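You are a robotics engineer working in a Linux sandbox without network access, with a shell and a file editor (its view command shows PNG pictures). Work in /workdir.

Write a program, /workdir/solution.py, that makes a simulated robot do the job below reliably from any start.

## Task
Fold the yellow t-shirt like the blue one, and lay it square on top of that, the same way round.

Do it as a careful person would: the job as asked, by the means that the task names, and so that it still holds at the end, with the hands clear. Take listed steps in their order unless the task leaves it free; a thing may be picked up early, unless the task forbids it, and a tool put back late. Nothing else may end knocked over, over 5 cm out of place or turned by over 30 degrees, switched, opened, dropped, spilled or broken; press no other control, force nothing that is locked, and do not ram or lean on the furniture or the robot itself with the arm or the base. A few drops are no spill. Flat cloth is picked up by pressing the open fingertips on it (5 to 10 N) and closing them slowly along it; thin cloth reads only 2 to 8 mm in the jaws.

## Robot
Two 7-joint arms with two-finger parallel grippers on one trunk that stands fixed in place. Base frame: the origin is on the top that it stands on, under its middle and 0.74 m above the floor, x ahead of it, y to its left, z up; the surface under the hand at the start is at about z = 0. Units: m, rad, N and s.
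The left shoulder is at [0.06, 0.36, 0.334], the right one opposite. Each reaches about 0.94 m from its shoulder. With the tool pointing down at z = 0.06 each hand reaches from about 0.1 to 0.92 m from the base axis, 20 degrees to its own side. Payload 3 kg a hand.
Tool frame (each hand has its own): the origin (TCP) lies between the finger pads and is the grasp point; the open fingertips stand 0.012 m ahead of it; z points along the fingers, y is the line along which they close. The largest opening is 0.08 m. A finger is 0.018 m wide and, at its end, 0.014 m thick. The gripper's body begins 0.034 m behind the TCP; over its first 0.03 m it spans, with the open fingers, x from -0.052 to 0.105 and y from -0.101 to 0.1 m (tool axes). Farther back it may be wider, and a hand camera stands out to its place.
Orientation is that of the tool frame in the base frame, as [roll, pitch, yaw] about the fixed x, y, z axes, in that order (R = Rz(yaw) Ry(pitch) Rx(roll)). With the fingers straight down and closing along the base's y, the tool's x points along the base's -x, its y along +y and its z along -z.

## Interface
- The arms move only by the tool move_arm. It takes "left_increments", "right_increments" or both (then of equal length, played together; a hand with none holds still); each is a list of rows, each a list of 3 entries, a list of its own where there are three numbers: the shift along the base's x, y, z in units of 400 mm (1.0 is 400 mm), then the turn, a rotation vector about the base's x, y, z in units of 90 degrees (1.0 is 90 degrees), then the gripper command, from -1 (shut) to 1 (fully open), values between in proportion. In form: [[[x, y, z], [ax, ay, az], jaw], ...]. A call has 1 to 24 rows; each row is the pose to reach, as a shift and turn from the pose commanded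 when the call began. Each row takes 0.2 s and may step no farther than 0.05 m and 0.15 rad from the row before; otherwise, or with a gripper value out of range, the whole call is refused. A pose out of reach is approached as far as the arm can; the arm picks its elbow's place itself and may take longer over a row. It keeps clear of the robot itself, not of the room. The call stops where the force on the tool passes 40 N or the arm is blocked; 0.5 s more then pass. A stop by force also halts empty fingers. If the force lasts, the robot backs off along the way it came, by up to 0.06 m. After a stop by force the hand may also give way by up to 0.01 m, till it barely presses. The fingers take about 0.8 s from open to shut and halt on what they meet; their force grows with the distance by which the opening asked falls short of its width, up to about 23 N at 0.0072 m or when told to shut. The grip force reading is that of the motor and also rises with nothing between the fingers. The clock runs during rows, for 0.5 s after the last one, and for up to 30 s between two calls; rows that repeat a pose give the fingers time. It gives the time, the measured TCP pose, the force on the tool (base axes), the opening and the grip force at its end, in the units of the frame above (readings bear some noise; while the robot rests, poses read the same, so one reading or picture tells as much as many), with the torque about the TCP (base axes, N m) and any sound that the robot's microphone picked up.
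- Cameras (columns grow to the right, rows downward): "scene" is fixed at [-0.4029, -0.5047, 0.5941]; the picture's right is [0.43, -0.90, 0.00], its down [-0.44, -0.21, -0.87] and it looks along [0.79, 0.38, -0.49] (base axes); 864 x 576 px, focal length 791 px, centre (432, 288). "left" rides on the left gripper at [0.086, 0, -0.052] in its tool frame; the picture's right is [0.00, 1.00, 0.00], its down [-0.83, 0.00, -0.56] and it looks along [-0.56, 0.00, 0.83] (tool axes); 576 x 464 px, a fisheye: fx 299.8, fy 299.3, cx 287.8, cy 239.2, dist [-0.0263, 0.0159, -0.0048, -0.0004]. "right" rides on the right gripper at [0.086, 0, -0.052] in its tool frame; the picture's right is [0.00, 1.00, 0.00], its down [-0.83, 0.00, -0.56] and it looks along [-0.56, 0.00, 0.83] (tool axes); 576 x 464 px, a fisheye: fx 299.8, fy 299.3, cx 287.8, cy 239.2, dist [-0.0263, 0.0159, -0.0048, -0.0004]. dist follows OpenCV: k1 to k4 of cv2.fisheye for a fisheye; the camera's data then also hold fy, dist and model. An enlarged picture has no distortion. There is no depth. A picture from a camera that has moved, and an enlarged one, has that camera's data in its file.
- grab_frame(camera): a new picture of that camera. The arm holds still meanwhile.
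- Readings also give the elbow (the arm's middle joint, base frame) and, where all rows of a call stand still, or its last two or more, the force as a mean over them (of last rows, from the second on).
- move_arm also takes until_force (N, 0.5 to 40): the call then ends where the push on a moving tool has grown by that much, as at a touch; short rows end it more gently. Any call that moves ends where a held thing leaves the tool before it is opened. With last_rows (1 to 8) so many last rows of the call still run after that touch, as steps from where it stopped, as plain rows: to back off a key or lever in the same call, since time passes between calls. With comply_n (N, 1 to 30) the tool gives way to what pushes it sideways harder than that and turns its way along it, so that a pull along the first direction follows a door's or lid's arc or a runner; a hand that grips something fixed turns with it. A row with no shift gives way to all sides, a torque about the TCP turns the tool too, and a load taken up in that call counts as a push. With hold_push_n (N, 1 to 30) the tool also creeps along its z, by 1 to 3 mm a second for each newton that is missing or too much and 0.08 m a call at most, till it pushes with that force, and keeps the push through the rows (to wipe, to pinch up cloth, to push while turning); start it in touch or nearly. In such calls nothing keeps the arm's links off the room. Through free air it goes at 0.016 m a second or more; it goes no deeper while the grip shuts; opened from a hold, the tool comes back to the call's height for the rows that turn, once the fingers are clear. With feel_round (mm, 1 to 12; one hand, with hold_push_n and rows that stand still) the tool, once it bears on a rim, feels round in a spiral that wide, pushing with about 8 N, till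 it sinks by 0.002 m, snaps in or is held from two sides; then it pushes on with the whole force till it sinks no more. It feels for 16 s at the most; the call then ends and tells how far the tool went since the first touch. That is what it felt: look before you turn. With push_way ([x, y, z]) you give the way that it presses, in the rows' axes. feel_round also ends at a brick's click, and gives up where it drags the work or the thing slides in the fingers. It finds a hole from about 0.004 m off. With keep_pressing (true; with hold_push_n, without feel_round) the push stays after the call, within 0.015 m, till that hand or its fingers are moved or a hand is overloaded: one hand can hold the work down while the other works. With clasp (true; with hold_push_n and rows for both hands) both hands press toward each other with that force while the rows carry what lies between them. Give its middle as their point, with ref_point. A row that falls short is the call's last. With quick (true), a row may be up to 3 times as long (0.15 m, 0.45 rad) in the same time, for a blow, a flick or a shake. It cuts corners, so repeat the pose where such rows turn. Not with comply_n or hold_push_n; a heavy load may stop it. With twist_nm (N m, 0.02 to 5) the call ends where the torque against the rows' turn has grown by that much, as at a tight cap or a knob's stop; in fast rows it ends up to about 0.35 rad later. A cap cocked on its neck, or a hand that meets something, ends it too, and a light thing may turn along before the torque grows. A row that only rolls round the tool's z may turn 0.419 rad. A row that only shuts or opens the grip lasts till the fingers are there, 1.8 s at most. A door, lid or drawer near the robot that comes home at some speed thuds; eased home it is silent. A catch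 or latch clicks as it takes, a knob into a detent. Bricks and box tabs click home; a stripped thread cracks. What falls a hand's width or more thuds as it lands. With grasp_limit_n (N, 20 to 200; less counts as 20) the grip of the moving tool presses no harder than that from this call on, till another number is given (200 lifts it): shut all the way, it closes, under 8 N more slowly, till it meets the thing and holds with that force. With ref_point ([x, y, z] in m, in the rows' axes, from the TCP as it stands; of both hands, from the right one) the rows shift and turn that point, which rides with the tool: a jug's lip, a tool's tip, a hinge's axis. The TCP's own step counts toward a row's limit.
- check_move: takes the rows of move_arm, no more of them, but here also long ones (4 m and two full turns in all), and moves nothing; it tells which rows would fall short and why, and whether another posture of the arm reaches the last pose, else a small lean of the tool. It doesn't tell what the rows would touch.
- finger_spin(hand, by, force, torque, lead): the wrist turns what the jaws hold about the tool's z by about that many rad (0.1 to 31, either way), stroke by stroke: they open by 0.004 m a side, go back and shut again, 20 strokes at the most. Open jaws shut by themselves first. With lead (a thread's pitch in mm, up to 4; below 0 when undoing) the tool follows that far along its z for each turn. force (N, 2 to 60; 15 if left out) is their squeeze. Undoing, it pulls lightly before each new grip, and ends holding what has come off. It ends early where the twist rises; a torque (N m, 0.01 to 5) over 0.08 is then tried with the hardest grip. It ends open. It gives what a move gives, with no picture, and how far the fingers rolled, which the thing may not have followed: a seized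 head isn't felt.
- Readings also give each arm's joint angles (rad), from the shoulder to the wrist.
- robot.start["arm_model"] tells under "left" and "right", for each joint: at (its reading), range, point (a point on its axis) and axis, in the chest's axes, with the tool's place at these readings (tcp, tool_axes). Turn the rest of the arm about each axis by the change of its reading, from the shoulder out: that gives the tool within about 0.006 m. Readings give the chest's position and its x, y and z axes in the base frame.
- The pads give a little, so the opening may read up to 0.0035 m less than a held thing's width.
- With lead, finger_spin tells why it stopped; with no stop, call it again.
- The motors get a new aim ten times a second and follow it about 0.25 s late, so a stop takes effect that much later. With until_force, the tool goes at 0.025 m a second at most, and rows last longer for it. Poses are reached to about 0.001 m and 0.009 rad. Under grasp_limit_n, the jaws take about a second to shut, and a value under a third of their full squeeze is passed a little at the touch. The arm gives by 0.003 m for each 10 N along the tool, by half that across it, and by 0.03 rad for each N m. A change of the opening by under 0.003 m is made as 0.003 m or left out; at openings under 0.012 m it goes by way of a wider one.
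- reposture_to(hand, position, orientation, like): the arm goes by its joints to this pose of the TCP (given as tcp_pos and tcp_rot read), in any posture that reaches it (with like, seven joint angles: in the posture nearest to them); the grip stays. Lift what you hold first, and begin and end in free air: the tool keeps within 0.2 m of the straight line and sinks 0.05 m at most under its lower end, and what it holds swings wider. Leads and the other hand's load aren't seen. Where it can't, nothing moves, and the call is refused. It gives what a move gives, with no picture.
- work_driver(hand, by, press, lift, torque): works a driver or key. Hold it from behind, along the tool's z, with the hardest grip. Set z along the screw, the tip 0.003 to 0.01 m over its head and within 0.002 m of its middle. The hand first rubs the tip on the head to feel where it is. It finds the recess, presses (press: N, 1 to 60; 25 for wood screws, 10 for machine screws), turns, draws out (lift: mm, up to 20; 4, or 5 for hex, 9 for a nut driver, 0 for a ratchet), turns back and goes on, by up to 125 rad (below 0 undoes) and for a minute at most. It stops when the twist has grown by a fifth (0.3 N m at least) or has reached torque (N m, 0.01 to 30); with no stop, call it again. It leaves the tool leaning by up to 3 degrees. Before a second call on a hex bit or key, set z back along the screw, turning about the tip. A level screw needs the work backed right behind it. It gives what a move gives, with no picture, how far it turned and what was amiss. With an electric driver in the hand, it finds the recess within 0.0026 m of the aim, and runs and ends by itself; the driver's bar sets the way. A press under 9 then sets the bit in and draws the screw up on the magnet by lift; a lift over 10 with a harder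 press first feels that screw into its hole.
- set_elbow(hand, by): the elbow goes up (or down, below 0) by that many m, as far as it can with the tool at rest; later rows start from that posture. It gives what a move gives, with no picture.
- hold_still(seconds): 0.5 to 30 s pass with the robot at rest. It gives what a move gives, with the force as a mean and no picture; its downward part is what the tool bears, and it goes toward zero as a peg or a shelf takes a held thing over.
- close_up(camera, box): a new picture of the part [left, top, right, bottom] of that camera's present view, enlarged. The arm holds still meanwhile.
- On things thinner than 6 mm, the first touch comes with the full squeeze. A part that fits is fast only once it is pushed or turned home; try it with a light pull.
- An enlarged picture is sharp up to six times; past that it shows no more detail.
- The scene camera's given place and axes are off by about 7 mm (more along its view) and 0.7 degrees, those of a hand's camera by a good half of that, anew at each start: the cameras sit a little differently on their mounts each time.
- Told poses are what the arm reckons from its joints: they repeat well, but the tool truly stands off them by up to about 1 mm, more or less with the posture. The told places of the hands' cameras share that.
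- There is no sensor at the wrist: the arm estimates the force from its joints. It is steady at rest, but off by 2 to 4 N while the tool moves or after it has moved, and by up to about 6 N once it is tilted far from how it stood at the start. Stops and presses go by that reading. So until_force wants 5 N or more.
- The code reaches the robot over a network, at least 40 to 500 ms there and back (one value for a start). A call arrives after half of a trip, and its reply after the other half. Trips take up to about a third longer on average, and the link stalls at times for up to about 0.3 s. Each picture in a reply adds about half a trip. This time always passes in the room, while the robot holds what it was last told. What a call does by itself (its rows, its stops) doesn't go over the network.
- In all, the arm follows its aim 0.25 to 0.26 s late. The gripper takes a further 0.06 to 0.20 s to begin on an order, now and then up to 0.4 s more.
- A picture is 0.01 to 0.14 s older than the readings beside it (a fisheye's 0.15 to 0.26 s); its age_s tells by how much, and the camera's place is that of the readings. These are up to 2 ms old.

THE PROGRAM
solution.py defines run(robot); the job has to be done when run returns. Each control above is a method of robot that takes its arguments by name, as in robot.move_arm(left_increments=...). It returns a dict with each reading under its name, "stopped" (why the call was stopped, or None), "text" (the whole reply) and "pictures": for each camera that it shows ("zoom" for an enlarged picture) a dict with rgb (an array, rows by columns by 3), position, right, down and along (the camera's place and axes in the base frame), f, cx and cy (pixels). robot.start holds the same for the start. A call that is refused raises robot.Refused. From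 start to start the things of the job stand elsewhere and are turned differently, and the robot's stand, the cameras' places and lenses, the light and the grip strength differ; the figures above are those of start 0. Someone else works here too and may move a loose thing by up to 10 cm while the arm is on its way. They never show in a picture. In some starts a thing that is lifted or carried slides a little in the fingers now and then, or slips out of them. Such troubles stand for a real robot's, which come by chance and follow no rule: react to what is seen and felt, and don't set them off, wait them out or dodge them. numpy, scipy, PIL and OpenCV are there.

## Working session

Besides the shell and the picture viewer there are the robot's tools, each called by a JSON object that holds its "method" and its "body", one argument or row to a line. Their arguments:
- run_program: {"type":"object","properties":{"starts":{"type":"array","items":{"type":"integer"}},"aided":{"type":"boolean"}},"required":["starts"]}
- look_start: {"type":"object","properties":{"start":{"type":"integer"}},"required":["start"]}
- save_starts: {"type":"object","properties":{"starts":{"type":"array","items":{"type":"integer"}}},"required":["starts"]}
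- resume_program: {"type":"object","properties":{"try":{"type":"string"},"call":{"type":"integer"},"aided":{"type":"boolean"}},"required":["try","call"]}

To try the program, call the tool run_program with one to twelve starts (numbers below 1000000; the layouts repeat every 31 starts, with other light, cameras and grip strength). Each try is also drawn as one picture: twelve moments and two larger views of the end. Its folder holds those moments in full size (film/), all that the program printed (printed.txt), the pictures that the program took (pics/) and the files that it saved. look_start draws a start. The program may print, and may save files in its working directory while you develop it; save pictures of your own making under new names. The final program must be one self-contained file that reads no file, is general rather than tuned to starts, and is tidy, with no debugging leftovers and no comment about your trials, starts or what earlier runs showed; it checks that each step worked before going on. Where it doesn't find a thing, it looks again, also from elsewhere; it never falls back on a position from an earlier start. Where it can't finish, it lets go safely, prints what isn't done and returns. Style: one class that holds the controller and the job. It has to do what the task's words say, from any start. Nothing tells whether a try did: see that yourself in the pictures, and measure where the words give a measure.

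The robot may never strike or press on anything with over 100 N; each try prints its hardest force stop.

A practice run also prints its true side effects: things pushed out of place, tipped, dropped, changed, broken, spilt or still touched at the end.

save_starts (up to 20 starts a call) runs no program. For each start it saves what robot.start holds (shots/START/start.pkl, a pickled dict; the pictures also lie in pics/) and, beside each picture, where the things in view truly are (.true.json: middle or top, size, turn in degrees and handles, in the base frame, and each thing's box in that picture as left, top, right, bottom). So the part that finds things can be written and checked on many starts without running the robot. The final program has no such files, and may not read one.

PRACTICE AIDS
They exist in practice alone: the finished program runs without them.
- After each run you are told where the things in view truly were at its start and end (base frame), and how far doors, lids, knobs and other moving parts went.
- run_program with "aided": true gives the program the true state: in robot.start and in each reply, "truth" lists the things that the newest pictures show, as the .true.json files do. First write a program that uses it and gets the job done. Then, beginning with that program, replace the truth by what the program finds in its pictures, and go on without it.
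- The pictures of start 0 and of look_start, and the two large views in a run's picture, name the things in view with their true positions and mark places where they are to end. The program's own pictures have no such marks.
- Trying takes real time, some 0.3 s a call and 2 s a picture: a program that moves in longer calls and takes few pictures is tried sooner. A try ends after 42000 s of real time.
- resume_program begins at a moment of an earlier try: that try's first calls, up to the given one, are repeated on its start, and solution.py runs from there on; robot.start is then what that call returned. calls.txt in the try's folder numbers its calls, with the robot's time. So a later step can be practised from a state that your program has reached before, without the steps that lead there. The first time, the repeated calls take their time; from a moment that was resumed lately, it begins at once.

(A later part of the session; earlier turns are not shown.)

```bash
cd /workdir && wc -l src/*.py && cat src/00_head.py src/10_arm.py
```

```text
  132 src/00_head.py
  207 src/10_arm.py
  111 src/20_sight.py
  138 src/25_shirt.py
  272 src/30_cloth.py
  506 src/40_job.py
 1366 total
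"""Shake out a crumpled t-shirt, fold it like the blue one and lay it on that pile."""
from collections import namedtuple
from contextlib import suppress
from itertools import product

import cv2
import numpy as np
from scipy import ndimage
from scipy.optimize import least_squares
from scipy.spatial.transform import Rotation

HANDS = ("left", "right")
SIDE = {"left": 1.0, "right": -1.0}
OTHER = {"left": "right", "right": "left"}

# The right arm with all joints at zero, from its shoulder; the left one is its mirror image.
SHOULDER = np.array([0.06, -0.36, 0.334])
JOINT_POINTS = np.array([[0, 0, 0], [0, 0, 0], [0, 0, 0.316], [0.0825, 0, 0.316], [0, 0, 0.7], [0, 0, 0.7],
                         [-0.088, 0, 0.907]])
JOINT_LOW = np.array([-2.7, -1.6, -2.0, 0.75, -2.7, -0.4, -3.5])
JOINT_HIGH = np.array([2.7, 1.6, 2.0, 2.93, 2.7, 3.0, 1.95])
# Balls that cover an arm: the joint that carries each, its offset from that joint's point, its radius.
BALLS = np.array([
    [0, 0, 0, -0.27, 0.09], [0, 0, 0, -0.13, 0.065], [0, 0, 0.065, 0, 0.065], [0, 0, -0.065, 0, 0.065],
    [1, 0, 0, 0.11, 0.075], [1, 0, 0, 0.21, 0.062], [2, 0.0825, 0.06, 0, 0.062], [2, 0.0825, -0.06, 0, 0.062],
    [3, -0.0825, 0, 0.09, 0.062], [4, 0, 0, -0.2, 0.068], [4, 0, 0, -0.1, 0.085], [4, 0, 0.075, -0.01, 0.052],
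    [4, 0, -0.075, -0.01, 0.052], [5, 0, 0, 0, 0.055], [5, -0.088, 0, -0.015, 0.055], [6, 0, 0, -0.135, 0.06],
    [6, 0, 0.068, -0.067, 0.04], [6, 0, -0.068, -0.067, 0.04], [6, -0.012, 0, -0.06, 0.042],
    [6, 0.086, 0, -0.056, 0.033], [6, 0, 0, -0.012, 0.024]])
TRUNK_BALLS, WRIST_BALLS, HAND_BALLS = slice(0, 5), slice(11, None), slice(16, 20)
MAST = np.array([-0.04, 0.0])
TIP = 0.012
FINGERS_DOWN = np.diag([-1.0, 1.0, -1.0])

# How dearly a hand's yaw, tilt and roll may depart from those asked.
LOOSE, HOLDING, PINCHING, AIMING = (0.1, 0.4, 0.4), (1.5, 1.0, 1.0), (2.0, 2.6, 60.0), (2.0, 10.0, 10.0)

# The grid of all top views, and the heights of the floor and of the pile's top.
CELL = 0.002
MAP = np.stack(np.meshgrid(np.arange(0.0, 0.72, CELL), np.arange(-1.0, 1.0, CELL), indexing="ij"), 2)
FLOOR, PILE_TOP = -0.74, 0.04

# The flat shirt, as depth below the collar's tips and distance from the middle line.
LENGTH = 0.425
COLLAR = np.array([[0.014, 0.06], [0.0, 0.051], [0.012, 0.0], [0.0, -0.051], [0.014, -0.06]])
SHOULDER_SEAM, ARMPIT = np.array([0.043, 0.135]), np.array([0.183, 0.15])
SLEEVE_EDGES = np.array([[0.015, 0.042], [0.072, 0.1]])
CREASE_GRIP, SHOULDER_GRIP, SLEEVE_GRIP = np.array([[0.05, 0.094], [0.061, 0.125], [0.088, 0.178]])
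NECKLINE = ((0.062, 0.045), (0.079, 0.059))

# The jaws read more than this when a pinch has caught any cloth, the shirt's front and back, and a folded side too.
ONE_LAYER, BOTH_LAYERS, WITH_FLAP = 0.0008, 0.0026, 0.0055
# The folded shirt's width between its creases.
WIDTH = 0.164
# The way over which a folded shirt that is drawn by a corner swings in behind it, but for a third.
TRAILER = 0.18
# The time in seconds after which the shirt is not begun anew.
PATIENCE = 4000

# A folded shirt, with the heading of its collar end; a flat one, with the axes of its depth and side as rows of frame.
Box = namedtuple("Box", "middle heading length width")
Lie = namedtuple("Lie", "collar frame shape corners error")
# Where cloth is laid: the middle of the hands that lay it, the heading in which it trails, and how awkward that is.
Spot = namedtuple("Spot", "middle heading cost")
# A pinch: where, the line along which the jaws close, their gap, the height under the cloth, whether the finger at
# the back of that line keeps its place, the roll that sets the other finger lower, and the least that it must catch.
Grip = namedtuple("Grip", "place out gap level anchored roll least", defaults=(0.0, True, 0.0, ONE_LAYER))


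def unit(v):
    v = np.asarray(v, float)
    return v / (np.linalg.norm(v) + 1e-12)


def heading(v):
    return float(np.arctan2(v[1], v[0]))


def along(angle):
    return np.array([np.cos(angle), np.sin(angle)])


def left_of(v):
    return v[..., ::-1] * [-1, 1]


def axes_of(angle):
    """The matrix that turns level vectors by that angle."""
    return np.column_stack([along(angle), along(angle + np.pi / 2)])


def wrap(angle):
    return (angle + np.pi) % (2 * np.pi) - np.pi


def tool_axes(angles):
    """The tool's axes for yaw, tilt (about the closing line) and roll; all zero is fingers down, camera behind."""
    angles = np.asarray(angles, float)
    turns = Rotation.from_euler("ZYX", angles.reshape(-1, 3)).as_matrix()
    return (turns @ FINGERS_DOWN).reshape(angles.shape + (3,))


class Trouble(Exception):
    """A step did not go as meant; it is tried again from a fresh look."""


class Mess(Trouble):
    """The shirt is not in the shape that a step needs; it has to be shaken out anew."""


class NoWay(Trouble):
    """A planned move is not safe, and nothing has moved."""


class ShirtFolder:
    """The controller of both arms and the job. A pose is x, y, z, yaw, tilt, roll and the jaws' opening."""

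    def __init__(self, robot):
        self.robot = robot
        self.state = robot.start
        self.pose = {}
        self.opening = {h: 0.08 for h in HANDS}
        self.walls = np.array([-0.21, 0.62, -0.56, 0.56])
        self.room = np.ones(MAP.shape[:2])
        self.table = self.pile = self.shirt_at = self.collar = None
        self.face_up = 0.0
        self.failures = 0
        self.chance = np.random.default_rng(0)
        self.read(robot.start)

    def trace(self, *words, **things):
        pass

    # ------------------------------------------------------------------ moving

    def read(self, reply):
        """Take over a reply's readings, with each yaw counted as the wrist has wound it."""
        self.state = reply
        for h in HANDS:
            place, joints = np.array(reply[h + "_tcp_pos"], float), reply[h + "_joint angles"]
            axes = Rotation.from_euler("xyz", reply[h + "_tcp_rot"]).as_matrix()
            angles = Rotation.from_matrix(axes @ FINGERS_DOWN).as_euler("ZYX")
            wound = heading(place[:2] - self.shoulder(h)) + SIDE[h] * joints[6]
            angles[0] = wound + wrap(angles[0] - wound)
            self.pose[h] = np.r_[place, angles, self.opening[h]]
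        return reply

    @staticmethod
    def shoulder(hand):
        return SHOULDER[:2] * [1, -SIDE[hand]]

    def send(self, rows, **options):
        """One call of move_arm through the poses rows[hand]."""
        for h, poses in rows.items():
            shifts = (poses[:, :3] - self.pose[h][:3]) / 0.4
            turns = Rotation.from_matrix(tool_axes(poses[:, 3:6]) @ tool_axes(self.pose[h][3:6]).T).as_rotvec()
            jaws = np.clip(poses[:, 6] / 0.04 - 1, -1, 1)
            options[h + "_increments"] = [[s.tolist(), (t / (np.pi / 2)).tolist(), float(j)]
                                          for s, t, j in zip(shifts, turns, jaws)]
            self.opening[h] = float(poses[-1, 6])
        return self.read(self.robot.move_arm(**options))

    def follow(self, route, step=0.045):
        """Move through the poses route[hand], both hands in step, passing by one that they cannot quite reach."""
        chains = {h: np.vstack([self.pose[h], poses]) for h, poses in route.items()}
        legs = np.abs(np.diff(np.stack(list(chains.values())), axis=1))
        counts = np.maximum(np.linalg.norm(legs[..., :3], axis=2) / step, legs[..., 3:6].sum(2) / 0.14).max(0)
        rows = {h: self.spread(chain, np.ceil(counts + 1e-6).astype(int)) for h, chain in chains.items()}
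        total = len(next(iter(rows.values())))
        for part in np.array_split(np.arange(total), -(-total // 24)):
            reply = self.send({h: poses[part] for h, poses in rows.items()})
            if reply["stopped"]:
                raise Trouble(reply["stopped"])
            if any(np.linalg.norm(self.pose[h][:3] - rows[h][part[-1], :3]) > 0.02 for h in rows):
                self.trace("short", [line for line in reply["text"].splitlines() if "reach" in line])
                gaps = np.max([np.linalg.norm(chains[h][1:, :3] - self.pose[h][:3], axis=1) for h in rows], 0)
                passed = np.argmin(gaps) + 1
                if gaps.min() > 0.06 or passed == len(gaps):
                    raise Trouble("a hand fell short of its way")
                return self.follow({h: poses[passed:] for h, poses in route.items()}, step)

    @staticmethod
    def spread(chain, counts):
        """The poses along a chain (second last axis) with counts[i] steps on leg i."""
        legs = np.repeat(np.arange(len(counts)), counts)
        share = np.concatenate([np.arange(1, n + 1) / n for n in counts])[:, None]
        return chain[..., legs, :] * (1 - share) + chain[..., legs + 1, :] * share

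    # ---------------------------------------------------------------- planning

    @staticmethod
    def links(joints):
        """Each joint's point and axes for a batch of right-arm postures; the last point is the TCP."""
        x, y, z = (np.tile(axis, (len(joints), 1)) for axis in np.eye(3))
        point, points, frames = np.tile(SHOULDER, (len(joints), 1)), [], []
        for i, (dx, _, dz) in enumerate(np.diff(JOINT_POINTS, axis=0, prepend=0)):
            point = point + dx * x + dz * z
            c, s = np.cos(joints[:, i:i + 1]), np.sin(joints[:, i:i + 1])
            if i % 2:
                x, z = c * x - s * z, s * x + c * z
            else:
                x, y = c * x + s * y, c * y - s * x
            points.append(point)
            frames.append(np.stack([x, y, z], 2))
        return np.stack(points, 1), np.stack(frames, 1)

    def foresee(self, hand, poses):
        """The joints, the balls and the tool's lag as the arm follows each of a batch of ways by least motion."""
        flip = -SIDE[hand]
        places, axes = poses[..., :3] * [1, flip, 1], tool_axes(poses[..., 3:6] * [flip, 1, flip])
        joints = np.tile(self.state[hand + "_joint angles"], (len(poses), 1))
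        points, frames = self.links(joints)
        carrier, way = BALLS[:, 0].astype(int), []
        for i in range(poses.shape[1]):
            hinges = frames[:, np.arange(7), :, [2, 1, 2, 1, 2, 1, 2]].swapaxes(0, 1)
            slope = np.concatenate([np.cross(hinges, points[:, 6:] - points), hinges], 2)
            turn = axes[:, i] @ frames[:, 6].swapaxes(1, 2)
            twist = (turn - turn.swapaxes(1, 2))[:, [2, 0, 1], [1, 2, 0]] / 2
            miss = np.concatenate([places[:, i] - points[:, 6], twist], 1)[..., None]
            joints = joints + (slope @ np.linalg.solve(slope.swapaxes(1, 2) @ slope + 2e-4 * np.eye(6), miss))[..., 0]
            points, frames = self.links(joints)
            balls = points[:, carrier] + (frames[:, carrier] * BALLS[:, None, 1:4]).sum(3)
            way.append((joints, balls * [1, flip, 1], np.linalg.norm(places[:, i] - points[:, 6], axis=1)))
        return [np.stack(part, 1) for part in zip(*way)]

    def faults(self, ways):
        """How far, in metres, each step of a batch of ways comes within the margins of each kind of danger."""
        def gaps(a, b, radii_a, radii_b):
            squares = (a * a).sum(3)[..., None] + (b * b).sum(3)[..., None, :] - 2 * a @ b.swapaxes(2, 3)
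            return (np.sqrt(np.abs(squares)) - radii_b).min(3) - radii_a

        radii, found, bodies = BALLS[:, 4], [], []
        for h in HANDS:
            if h not in ways:
                bodies.append(self.foresee(h, self.pose[h][None, None])[1])
                continue
            joints, balls, lag = self.foresee(h, ways[h])
            x, y, z = np.moveaxis(balls, 3, 0)
            ground = np.maximum(0, PILE_TOP - self.room_at(balls[..., :2]))
            ground += 0.025 * (self.room_at(ways[h][..., None, :2]) == 0)
            room = np.minimum.reduce([x - self.walls[0], self.walls[1] - x, y - self.walls[2], self.walls[3] - y])
            found += [0.15 * np.maximum(JOINT_LOW - joints, joints - JOINT_HIGH), lag[..., None] - 0.006,
                      2 * (radii + 0.006 - room)[..., 4:], radii + 0.055 - np.hypot(x - MAST[0], y - MAST[1]),
                      radii + 0.075 - np.linalg.norm(balls - [0, 0, 0.06], axis=3),
                      np.maximum(radii + 0.008 - z, radii + ground - z)[..., HAND_BALLS],
                      0.025 - gaps(balls[:, :, WRIST_BALLS], balls[:, :, TRUNK_BALLS], radii[WRIST_BALLS],
                                   radii[TRUNK_BALLS])]
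            bodies.append(balls)
        found.append(1.5 * (0.025 - gaps(*bodies, radii, radii)))
        return np.stack([np.linalg.norm(np.maximum(f, 0), axis=2) for f in found], 2)

    def leanings(self, route, weights):
        """First guesses at the hands' turns: none, wrists drawn back into easy reach, and wrists leaning apart too."""
        guesses = np.zeros((3,) + weights.shape)
        for i, (h, poses) in enumerate(route.items()):
            arm = poses[:, :2] - self.shoulder(h)
            radius = np.linalg.norm(arm, axis=1, keepdims=True)
            span = np.hypot(radius - 0.088, poses[:, 2:3] - 0.127)
            gap = poses[:, :2] - route.get(OTHER[h], poses)[:, :2]
            reaching = arm / radius * (np.clip(span, 0.27, 0.68) - span) / 0.2
            parting = 2 * gap * (np.linalg.norm(gap, axis=1, keepdims=True) < 0.22)
            for guess, lean in zip(guesses[1:], (reaching, reaching + parting)):
                ahead = along(poses[:, 3]).T
                guess[i, :, 1] = 1.2 * (lean * ahead).sum(1)
                guess[i, :, 2] = -(lean * left_of(ahead)).sum(1) * (weights[i, :, 2] < 20)
        return guesses

    def ease(self, route, stiffness, rounds, scatter=False):
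        """Turn the hands of a route as little as keeps the arms clear; gives route, cost and worst fault."""
        hands = list(route)
        chains = np.stack([np.vstack([self.pose[h], route[h]]) for h in hands])
        legs = np.abs(np.diff(chains, axis=1))
        lengths = np.linalg.norm(legs[..., :3], axis=2)
        counts = np.ceil(np.maximum(lengths / 0.05, legs[..., 3:6].sum(2) / 0.25).max(0) + 1e-6).astype(int)
        weights = np.array([stiffness[h] for h in hands], float)
        steady = 0.08 / (lengths[:, 1:, None] + 0.02)
        present = self.faults({h: self.pose[h][None, None] for h in hands})

        def errors(turns):
            tried = np.repeat(chains[None], len(turns), 0)
            tried[:, :, 1:, 3:6] += turns
            faults = self.faults({h: self.spread(tried[:, i], counts) for i, h in enumerate(hands)})
            faults = np.maximum(faults - present * 0.7 ** np.arange(faults.shape[1])[:, None], 0)
            parts = (turns * weights, np.diff(turns, axis=2) * steady, 80 * faults)
            return np.concatenate([p.reshape(len(turns), -1) for p in parts], 1), faults.max((1, 2)), tried

        def best_of(options):
            found = errors(options)
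            best = np.argmin((found[0] ** 2).sum(1))
            return options[best], *(part[best] for part in found)

        def random_turns(count):
            knots = self.chance.normal(0, 0.35, (count, len(hands), 4, 3)) * self.chance.random((count, len(hands), 1, 1))
            return ndimage.zoom(knots, (1, 1, weights.shape[1] / 4, 1), order=1) * (weights < 20)

        guesses = self.leanings(route, weights)
        turns, error, worst, tried = best_of(np.repeat(guesses, 30, 0) + 1.5 * random_turns(90) if scatter else guesses)
        nudges = 0.02 * np.eye(turns.size).reshape((-1,) + turns.shape)
        stuck = False
        for _ in range(rounds):
            if worst < 0.001 and not turns.any() or stuck and worst < 0.008:
                break
            if stuck:
                moves = random_turns(120)
            else:
                slope = (errors(turns + nudges)[0] - error) / 0.02
                moves = np.array([np.linalg.solve(slope @ slope.T + damping * np.eye(turns.size), -slope @ error)
                                  for damping in (0.01, 0.3, 2, 10, 60, 400)])
            before = error @ error
            moves = np.clip(moves, -0.5, 0.5).reshape((-1,) + turns.shape)
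            turns, error, worst, tried = best_of(np.concatenate([turns[None], turns + moves]))
            stuck = error @ error > 0.98 * before or error @ error > 0.9 * before and worst > 0.02 and not stuck
        return {h: tried[i, 1:] for i, h in enumerate(hands)}, error @ error + 0.004 * counts.sum() + (worst / 0.006) ** 2, worst

    def plan(self, route, stiffness, detour, patience):
        """The cost and the best form of a route; with a detour to its start, the hands may be turned by half turns."""
        route = {h: np.array(poses, float) for h, poses in route.items()}
        choices = []
        for h, poses in route.items():
            arm = np.arctan2(*(poses[:, :2] - self.shoulder(h)).T[::-1])
            middle = np.mean(arm - poses[:, 3]) - 0.78 * SIDE[h]
            choices.append(sorted(np.pi * np.arange(-6, 7), key=lambda turn: abs(turn - middle))[:2] if detour else [0.0])
        variants = [{h: poses * [1, 1, 1, 1, np.cos(turn), np.cos(turn), 1] + turn * np.eye(7)[3]
                     for (h, poses), turn in zip(route.items(), choice)} for choice in product(*choices)]
        if detour:
            variants = [{h: np.vstack([self.between(h, self.pose[h], poses[0]), poses]) for h, poses in variant.items()}
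                        for variant in variants]
        if len(variants) > 2:
            variants.sort(key=lambda variant: self.ease(variant, stiffness, 3)[1])
        eased, totals = [], np.zeros(len(variants))
        for attempt in range(patience * len(variants)):
            i = attempt if attempt < len(variants) else self.chance.choice(np.argsort(totals)[:2 + attempt % 3])
            eased.append(self.ease(variants[i], stiffness, 18, scatter=attempt >= len(variants)))
            totals[i] = min(totals[i] or np.inf, eased[-1][1])
            best, cost, worst = min(eased, key=lambda found: found[1])
            if attempt >= detour and worst < 0.009 and (patience == 1 or cost < 9 + 0.3 * attempt):
                break
        self.trace("plan", cost=cost, worst=worst)
        return (cost if worst < 0.02 else np.inf), best
```

```bash
cd /workdir && cat src/20_sight.py src/25_shirt.py
```

```text
    # ------------------------------------------------------------------ seeing

    def photo(self, hand):
        return self.robot.grab_frame(camera=hand)["pictures"][hand]

    @staticmethod
    def sample(picture, points):
        """The picture's colours at a sheet of points in the base frame; black where it does not show them."""
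        x, y, z = ((points - picture["position"]) @ np.array(picture[axis]) for axis in ("right", "down", "along"))
        radius = np.hypot(x, y) + 1e-9
        angle = np.minimum(np.arctan2(radius, z), 1.5)
        if picture.get("model") == "fisheye":
            bent = angle * np.polyval(np.r_[picture["dist"][::-1], 1], angle ** 2) + 9 * (angle > 1.0)
        else:
            bent = np.tan(angle)
        u = picture["cx"] - 0.5 + picture["f"] * bent * x / radius
        v = picture["cy"] - 0.5 + picture.get("fy", picture["f"]) * bent * y / radius
        return cv2.remap(picture["rgb"], u.astype(np.float32), v.astype(np.float32), cv2.INTER_LINEAR)

    def top_view(self, picture, height):
        """The picture as a map of the level plane at that height."""
        return self.sample(picture, np.dstack([MAP, np.full(MAP.shape[:2], height)]))

    @staticmethod
    def tints(image):
        """Redness, yellowness and brightness, as logarithms so that shade does not change the first two."""
        red, green, blue = np.moveaxis(np.log(cv2.GaussianBlur(image.astype(np.float32), (0, 0), 0.7) + 4), 2, 0)
        return red - green, green - blue, green

    @staticmethod
    def largest(mask):
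        """The largest patch of a mask, without its holes."""
        labels, count = ndimage.label(ndimage.binary_opening(mask, iterations=1))
        if not count:
            return labels > 0
        return ndimage.binary_fill_holes(labels == 1 + np.argmax(np.bincount(labels.ravel())[1:]))

    def yellow(self, image):
        redness, yellowness, _ = self.tints(image)
        core = self.largest((yellowness > 0.72) & (redness < 0.5))
        if core.sum() < 100:
            return core & False
        return self.largest((yellowness > np.median(yellowness[core]) - 0.33) & (redness < 0.55)
                            & ndimage.binary_dilation(core, iterations=10))

    def blue(self, image):
        redness, yellowness, _ = self.tints(image)
        return (redness < -0.15) & (yellowness < -0.02) & (redness + yellowness < -0.35)

    def map_table(self, pictures):
        """Find the table's edges, the walls beyond them and the room left between the things on it."""
        view = np.where(MAP[..., 1:] > 0, *(self.top_view(pictures[h], 0.0) for h in HANDS))
        redness, _, brightness = self.tints(view)
        x, y = MAP[:, 0, 0], MAP[0, :, 1]
        shirt = ndimage.binary_dilation(self.yellow(view), iterations=5)
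        for h in HANDS:
            half = SIDE[h] * y > 0
            redness[:, half] -= np.median(redness[np.ix_((x > 0.15) & (x < 0.45), half & (np.abs(y) < 0.45))])
        wood = (np.abs(ndimage.uniform_filter(redness, 5)) < 0.085) & (brightness > 2.5)
        top = wood | shirt | ndimage.binary_dilation(self.largest(self.blue(view)), iterations=12)

        def edge(places, share, start):
            beyond = places[(places > start) & (share < 0.4)]
            return beyond.min() if beyond.size else places.max()

        far = edge(x, top[:, np.abs(y) < 0.45].mean(1), 0.3)
        across = top[(x > 0.15) & (x < far - 0.02)].mean(0)
        left, right = edge(y, across, 0.4), -edge(-y, across, 0.4)
        self.table = np.array([far, right, left])
        front = 1.0 if far < 0.56 and self.floor_shows(pictures, far) else far
        self.walls = np.array([min(far - 0.725, -0.2), front, right - 0.02, left + 0.02])
        inside = (x < far - 0.01)[:, None] & (y > right + 0.01) & (y < left - 0.01)
        things = ndimage.binary_opening(inside & ~wood & ~shirt, iterations=4)
        self.room = ndimage.distance_transform_edt(~things & (self.beyond(self.pile, MAP) > 0)) * CELL

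    def room_at(self, points):
        """How far points on the table are from the nearest thing."""
        cells = np.moveaxis((np.atleast_2d(points) - MAP[0, 0]) / CELL, -1, 0)
        return ndimage.map_coordinates(self.room, cells, order=0, mode="nearest")

    def floor_shows(self, pictures, far):
        """Whether both cameras see the same floor beyond the table's far edge, so that no wall stands there."""
        eye = np.mean([pictures[h]["position"] for h in HANDS], 0)
        start = eye[0] + (far + 0.015 - eye[0]) * (eye[2] - FLOOR) / eye[2]
        floor = np.stack(np.meshgrid(start + np.arange(0, 0.26, 0.004), np.arange(-0.6, 0.6, 0.004), FLOOR,
                                     indexing="ij"), 3)[:, :, 0]
        grains = []
        for h in HANDS:
            brightness = self.tints(self.sample(pictures[h], floor))[2]
            grains.append(np.clip(brightness - cv2.GaussianBlur(brightness, (0, 0), 4), -0.05, 0.05))
        match = cv2.matchTemplate(grains[0], grains[1][8:-8, 8:-8], cv2.TM_CCOEFF_NORMED).max()
        self.trace("floor", match=match)
        return match > 0.22

    def find_pile(self, picture):
        """The rectangle round the blue shirt, whose collar end is the one with seams; None unless all of it shows."""
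        view = self.top_view(picture, PILE_TOP - 0.004)
        whole = self.largest(self.blue(view))
        mask = ndimage.binary_opening(whole, iterations=5)
        if mask.sum() * CELL ** 2 < 0.03:
            return None
        _, sides, angle = cv2.minAreaRect(MAP[mask].astype(np.float32))
        box = self.fit_box(mask, np.radians(angle + 90 * (sides[1] > sides[0])))
        brightness = self.tints(view)[2]
        lines = np.maximum(cv2.GaussianBlur(brightness, (0, 0), 3) - cv2.GaussianBlur(brightness, (0, 0), 1), 0)
        ahead, aside = np.moveaxis((MAP - box.middle) @ axes_of(box.heading), 2, 0)
        ends = [np.mean(lines[(np.abs(way * ahead - box.length / 2 + 0.05) < 0.025) & (np.abs(aside) < 0.045)] ** 2)
                for way in (1, -1)]
        self.trace("pile", ends=np.sqrt(ends))
        return self.bounds(whole & (self.beyond(box, MAP) < 0.014), wrap(box.heading + np.pi * (ends[1] > ends[0])))

    # ----------------------------------------------------------- reading shapes

    @staticmethod
    def outline(mask):
        """The points round a patch, in order and about 4 mm apart."""
        contour = max(cv2.findContours(mask.astype(np.uint8), cv2.RETR_EXTERNAL, cv2.CHAIN_APPROX_NONE)[0], key=len)
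        return MAP[contour[::2, 0, 1], contour[::2, 0, 0]]

    @staticmethod
    def tip_of(mask, way):
        """The point of a patch that lies farthest along a way, and the way in which the patch points there."""
        points = MAP[mask]
        tip = points[np.argmax(points @ way)]
        return tip, unit(tip - points[np.linalg.norm(points - tip, axis=1) < 0.05].mean(0))

    @staticmethod
    def end_of(points, way):
        """Where two lines just inside a patch's sides, the left one first, leave its end that lies along a way."""
        axes = axes_of(heading(way))
        depth, side = (points @ axes).T
        lines = np.percentile(side[np.abs(depth - np.percentile(depth, 99.5) + 0.055) < 0.015], [99, 1]) + [-0.015, 0.015]
        return np.array([axes @ [depth[np.abs(side - line) < 0.006].max(), line] for line in lines])

    @staticmethod
    def distances(points, corners):
        """From each point to the nearest side of a polygon."""
        sides = np.roll(corners, -1, 0) - corners
        offsets = points[:, None] - corners
        share = np.clip((offsets * sides).sum(2) / ((sides * sides).sum(1) + 1e-12), 0, 1)
        return np.linalg.norm(offsets - share[..., None] * sides, axis=2).min(1)

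    @staticmethod
    def far_sleeve(far_pit, swing, sleeve):
        """The outline, as depth and side, from the far armpit round the sleeve and along the collar."""
        shoulder, armpit = SHOULDER_SEAM + [0, far_pit - ARMPIT[1]], np.array([ARMPIT[0], far_pit])
        cuff = [root + sleeve * axes_of(swing) @ edge for root, edge in zip((armpit, shoulder), SLEEVE_EDGES)]
        return [armpit, *cuff, shoulder, *COLLAR]

    def fit_outline(self, mask, outline, guesses, leeway):
        """The outline(*shape), lying across in front of the robot with its neck either way, that best matches a patch.

        Each guess is a usual shape and how far it lies turned."""
        rim, leeway = self.outline(mask)[::2], np.array(leeway)
        outside = ndimage.distance_transform_edt(~mask) * CELL
        model = outline(*guesses[0][0])
        counts = np.ceil(np.linalg.norm(np.roll(model, -1, 0) - model, axis=1) / 0.03).astype(int)

        def frame(angle, side):
            return axes_of(angle).T * [[1], [side]]

        def placed(values, side):
            corners = values[:2] + outline(*values[3:]) @ frame(values[2], side)
            return corners, self.spread(np.vstack([corners, corners[:1]]), counts)

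        def misses(values, side, usual):
            corners, marks = placed(values, side)
            back = ndimage.map_coordinates(outside, ((marks - MAP[0, 0]) / CELL).T, order=1, mode="nearest")
            strain = (values[3:] - usual) / leeway
            return np.r_[self.distances(rim, corners), back, 0.005 * strain * (1 + strain ** 2)]

        fits = []
        for (usual, slant), side, turn, shift in product(guesses, (1, -1), (-0.25, 0.0, 0.25), (0.0, 0.02)):
            start = np.r_[0, 0, turn - side * (np.pi / 2 + slant), usual]
            start[:2] = rim.mean(0) - placed(start, side)[1].mean(0) + [shift, 0]
            fits.append((least_squares(misses, start, args=(side, usual), loss="soft_l1", f_scale=0.003, max_nfev=15,
                                       x_scale=np.r_[0.02, 0.02, 0.1, leeway]), side))
        fit, side = min(fits, key=lambda f: f[0].cost)
        self.trace("fits", costs=np.array([1e3 * min(f.cost for f, s in fits if s == k) for k in (1, -1)]))
        return Lie(fit.x[:2], frame(fit.x[2], side), fit.x[3:], placed(fit.x, side)[0],
                   np.sqrt(np.sum(fit.fun ** 2) / len(rim)))

    def fit_slanting(self, mask):
        """The shirt lying doubled along the line from its far hem corner to its near cuff or shoulder."""
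        def outline(hem_depth, hem_side, end_depth, end_side, swing, sleeve, flap_turn, flap):
            hem, end = np.array([hem_depth, hem_side]), np.array([end_depth, end_side])
            other_hem = hem + flap * along(2 * heading(end - hem) + np.pi / 2 + flap_turn)
            return np.array([hem, *self.far_sleeve(ARMPIT[1], swing, sleeve),
                             (0.036, max(0.75 * end_side, -SHOULDER_SEAM[1])), end, hem, other_hem, end])

        guesses = [((LENGTH - 0.02, ARMPIT[1] + 0.01, *end, 0.0, 1.06, 0.0, 0.28), slant)
                   for end, slant in (((0.1, -0.23), 0.87), ((0.03, -0.14), 0.65))]
        return self.fit_outline(mask, outline, guesses, (0.035, 0.03, 0.03, 0.035, 0.2, 0.12, 0.15, 0.02))

    def fit_flat(self, mask):
        """The shirt lying flat with its near side folded in."""
        def outline(near_top, near_hem, far_pit, far_hem, near_length, far_length, swing, sleeve):
            shoulder = np.interp(near_top, (COLLAR[0, 1], SHOULDER_SEAM[1]), (COLLAR[0, 0], SHOULDER_SEAM[0]))
            return np.array([(near_length, -near_hem), (far_length, far_hem), *self.far_sleeve(far_pit, swing, sleeve),
                             (shoulder, -near_top)])

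        return self.fit_outline(mask, outline, [((0.095, 0.095, ARMPIT[1], ARMPIT[1], LENGTH, LENGTH, 0.0, 0.9), 0.0)],
                                (0.03, 0.05, 0.015, 0.045, 0.03, 0.03, 0.25, 0.5))

    def neckline(self, picture, collar, frame, height, arc, leeway):
        """How clearly an arc of the deep front neckline shows, and how far off within a leeway in millimetres, at a
        collar whose depth and side run along frame's rows."""
        grid = np.stack(np.meshgrid(np.arange(-0.03, 0.13, 0.001), np.arange(-0.1, 0.1, 0.001), indexing="ij"), 2)
        image = self.sample(picture, np.dstack([collar + grid @ frame, np.full(grid.shape[:2], height)]))
        brightness = np.log(image.astype(np.float32).mean(2) + 4)
        dd, dn, nn = (ndimage.gaussian_filter(brightness, 2.0, order) for order in ((2, 0), (1, 1), (0, 2)))
        shifts = np.array(list(product(range(-leeway, leeway + 1), repeat=2)))[:, None]
        angles = np.linspace(*arc, 40)
        scores = []
        for deep, wide in NECKLINE:
            line = np.column_stack([0.012 + (deep - 0.012) * np.cos(angles), wide * np.sin(angles)])
            d, n = (normal := np.array([wide * np.cos(angles), (deep - 0.012) * np.sin(angles)])) / np.hypot(*normal)
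            cells = tuple(np.moveaxis(np.round((line - grid[0, 0]) / 0.001).astype(int) + shifts, 2, 0))
            scores.append(np.clip(d * d * dd[cells] + 2 * d * n * dn[cells] + n * n * nn[cells], -0.008, 0.008).mean(1))
        score = np.mean(scores, 0) / 0.008
        return score.max(), shifts[np.argmax(score), 0] * 0.001

    def fit_box(self, mask, collar):
        """The rectangle that best matches a folded shirt whose collar end has about that heading."""
        rim = self.outline(mask)
        angle = np.radians(cv2.minAreaRect(rim.astype(np.float32))[2])
        angle = collar + (angle - collar + np.pi / 4) % (np.pi / 2) - np.pi / 4
        spans = np.ptp(np.percentile(MAP[mask] @ axes_of(angle), [2, 98], axis=0), axis=0)
        fit = least_squares(lambda v: self.beyond(Box(v[:2], *v[2:]), rim), np.r_[MAP[mask].mean(0), angle, spans],
                            loss="soft_l1", f_scale=0.003, x_scale=[1, 1, 10, 1, 1])
        return Box(fit.x[:2], *fit.x[2:])

    @staticmethod
    def bounds(mask, angle):
        """The least rectangle with that heading that holds a patch."""
        low, high = np.percentile(MAP[mask] @ axes_of(angle), [0.03, 99.97], axis=0)
        return Box(axes_of(angle) @ (low + high) / 2, angle, *(high - low))

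    @staticmethod
    def beyond(box, points):
        """How far points lie outside a rectangle; below zero inside."""
        return (np.abs((points - box.middle) @ axes_of(box.heading)) - [box.length / 2, box.width / 2]).max(-1)

    @staticmethod
    def rim_of(box):
        """The corners and the sides' middles of a rectangle, in order."""
        shares = np.array([[1, 1], [0, 1], [-1, 1], [-1, 0], [-1, -1], [0, -1], [1, -1], [1, 0]]) / 2
        return box.middle + shares * [box.length, box.width] @ axes_of(box.heading).T
```

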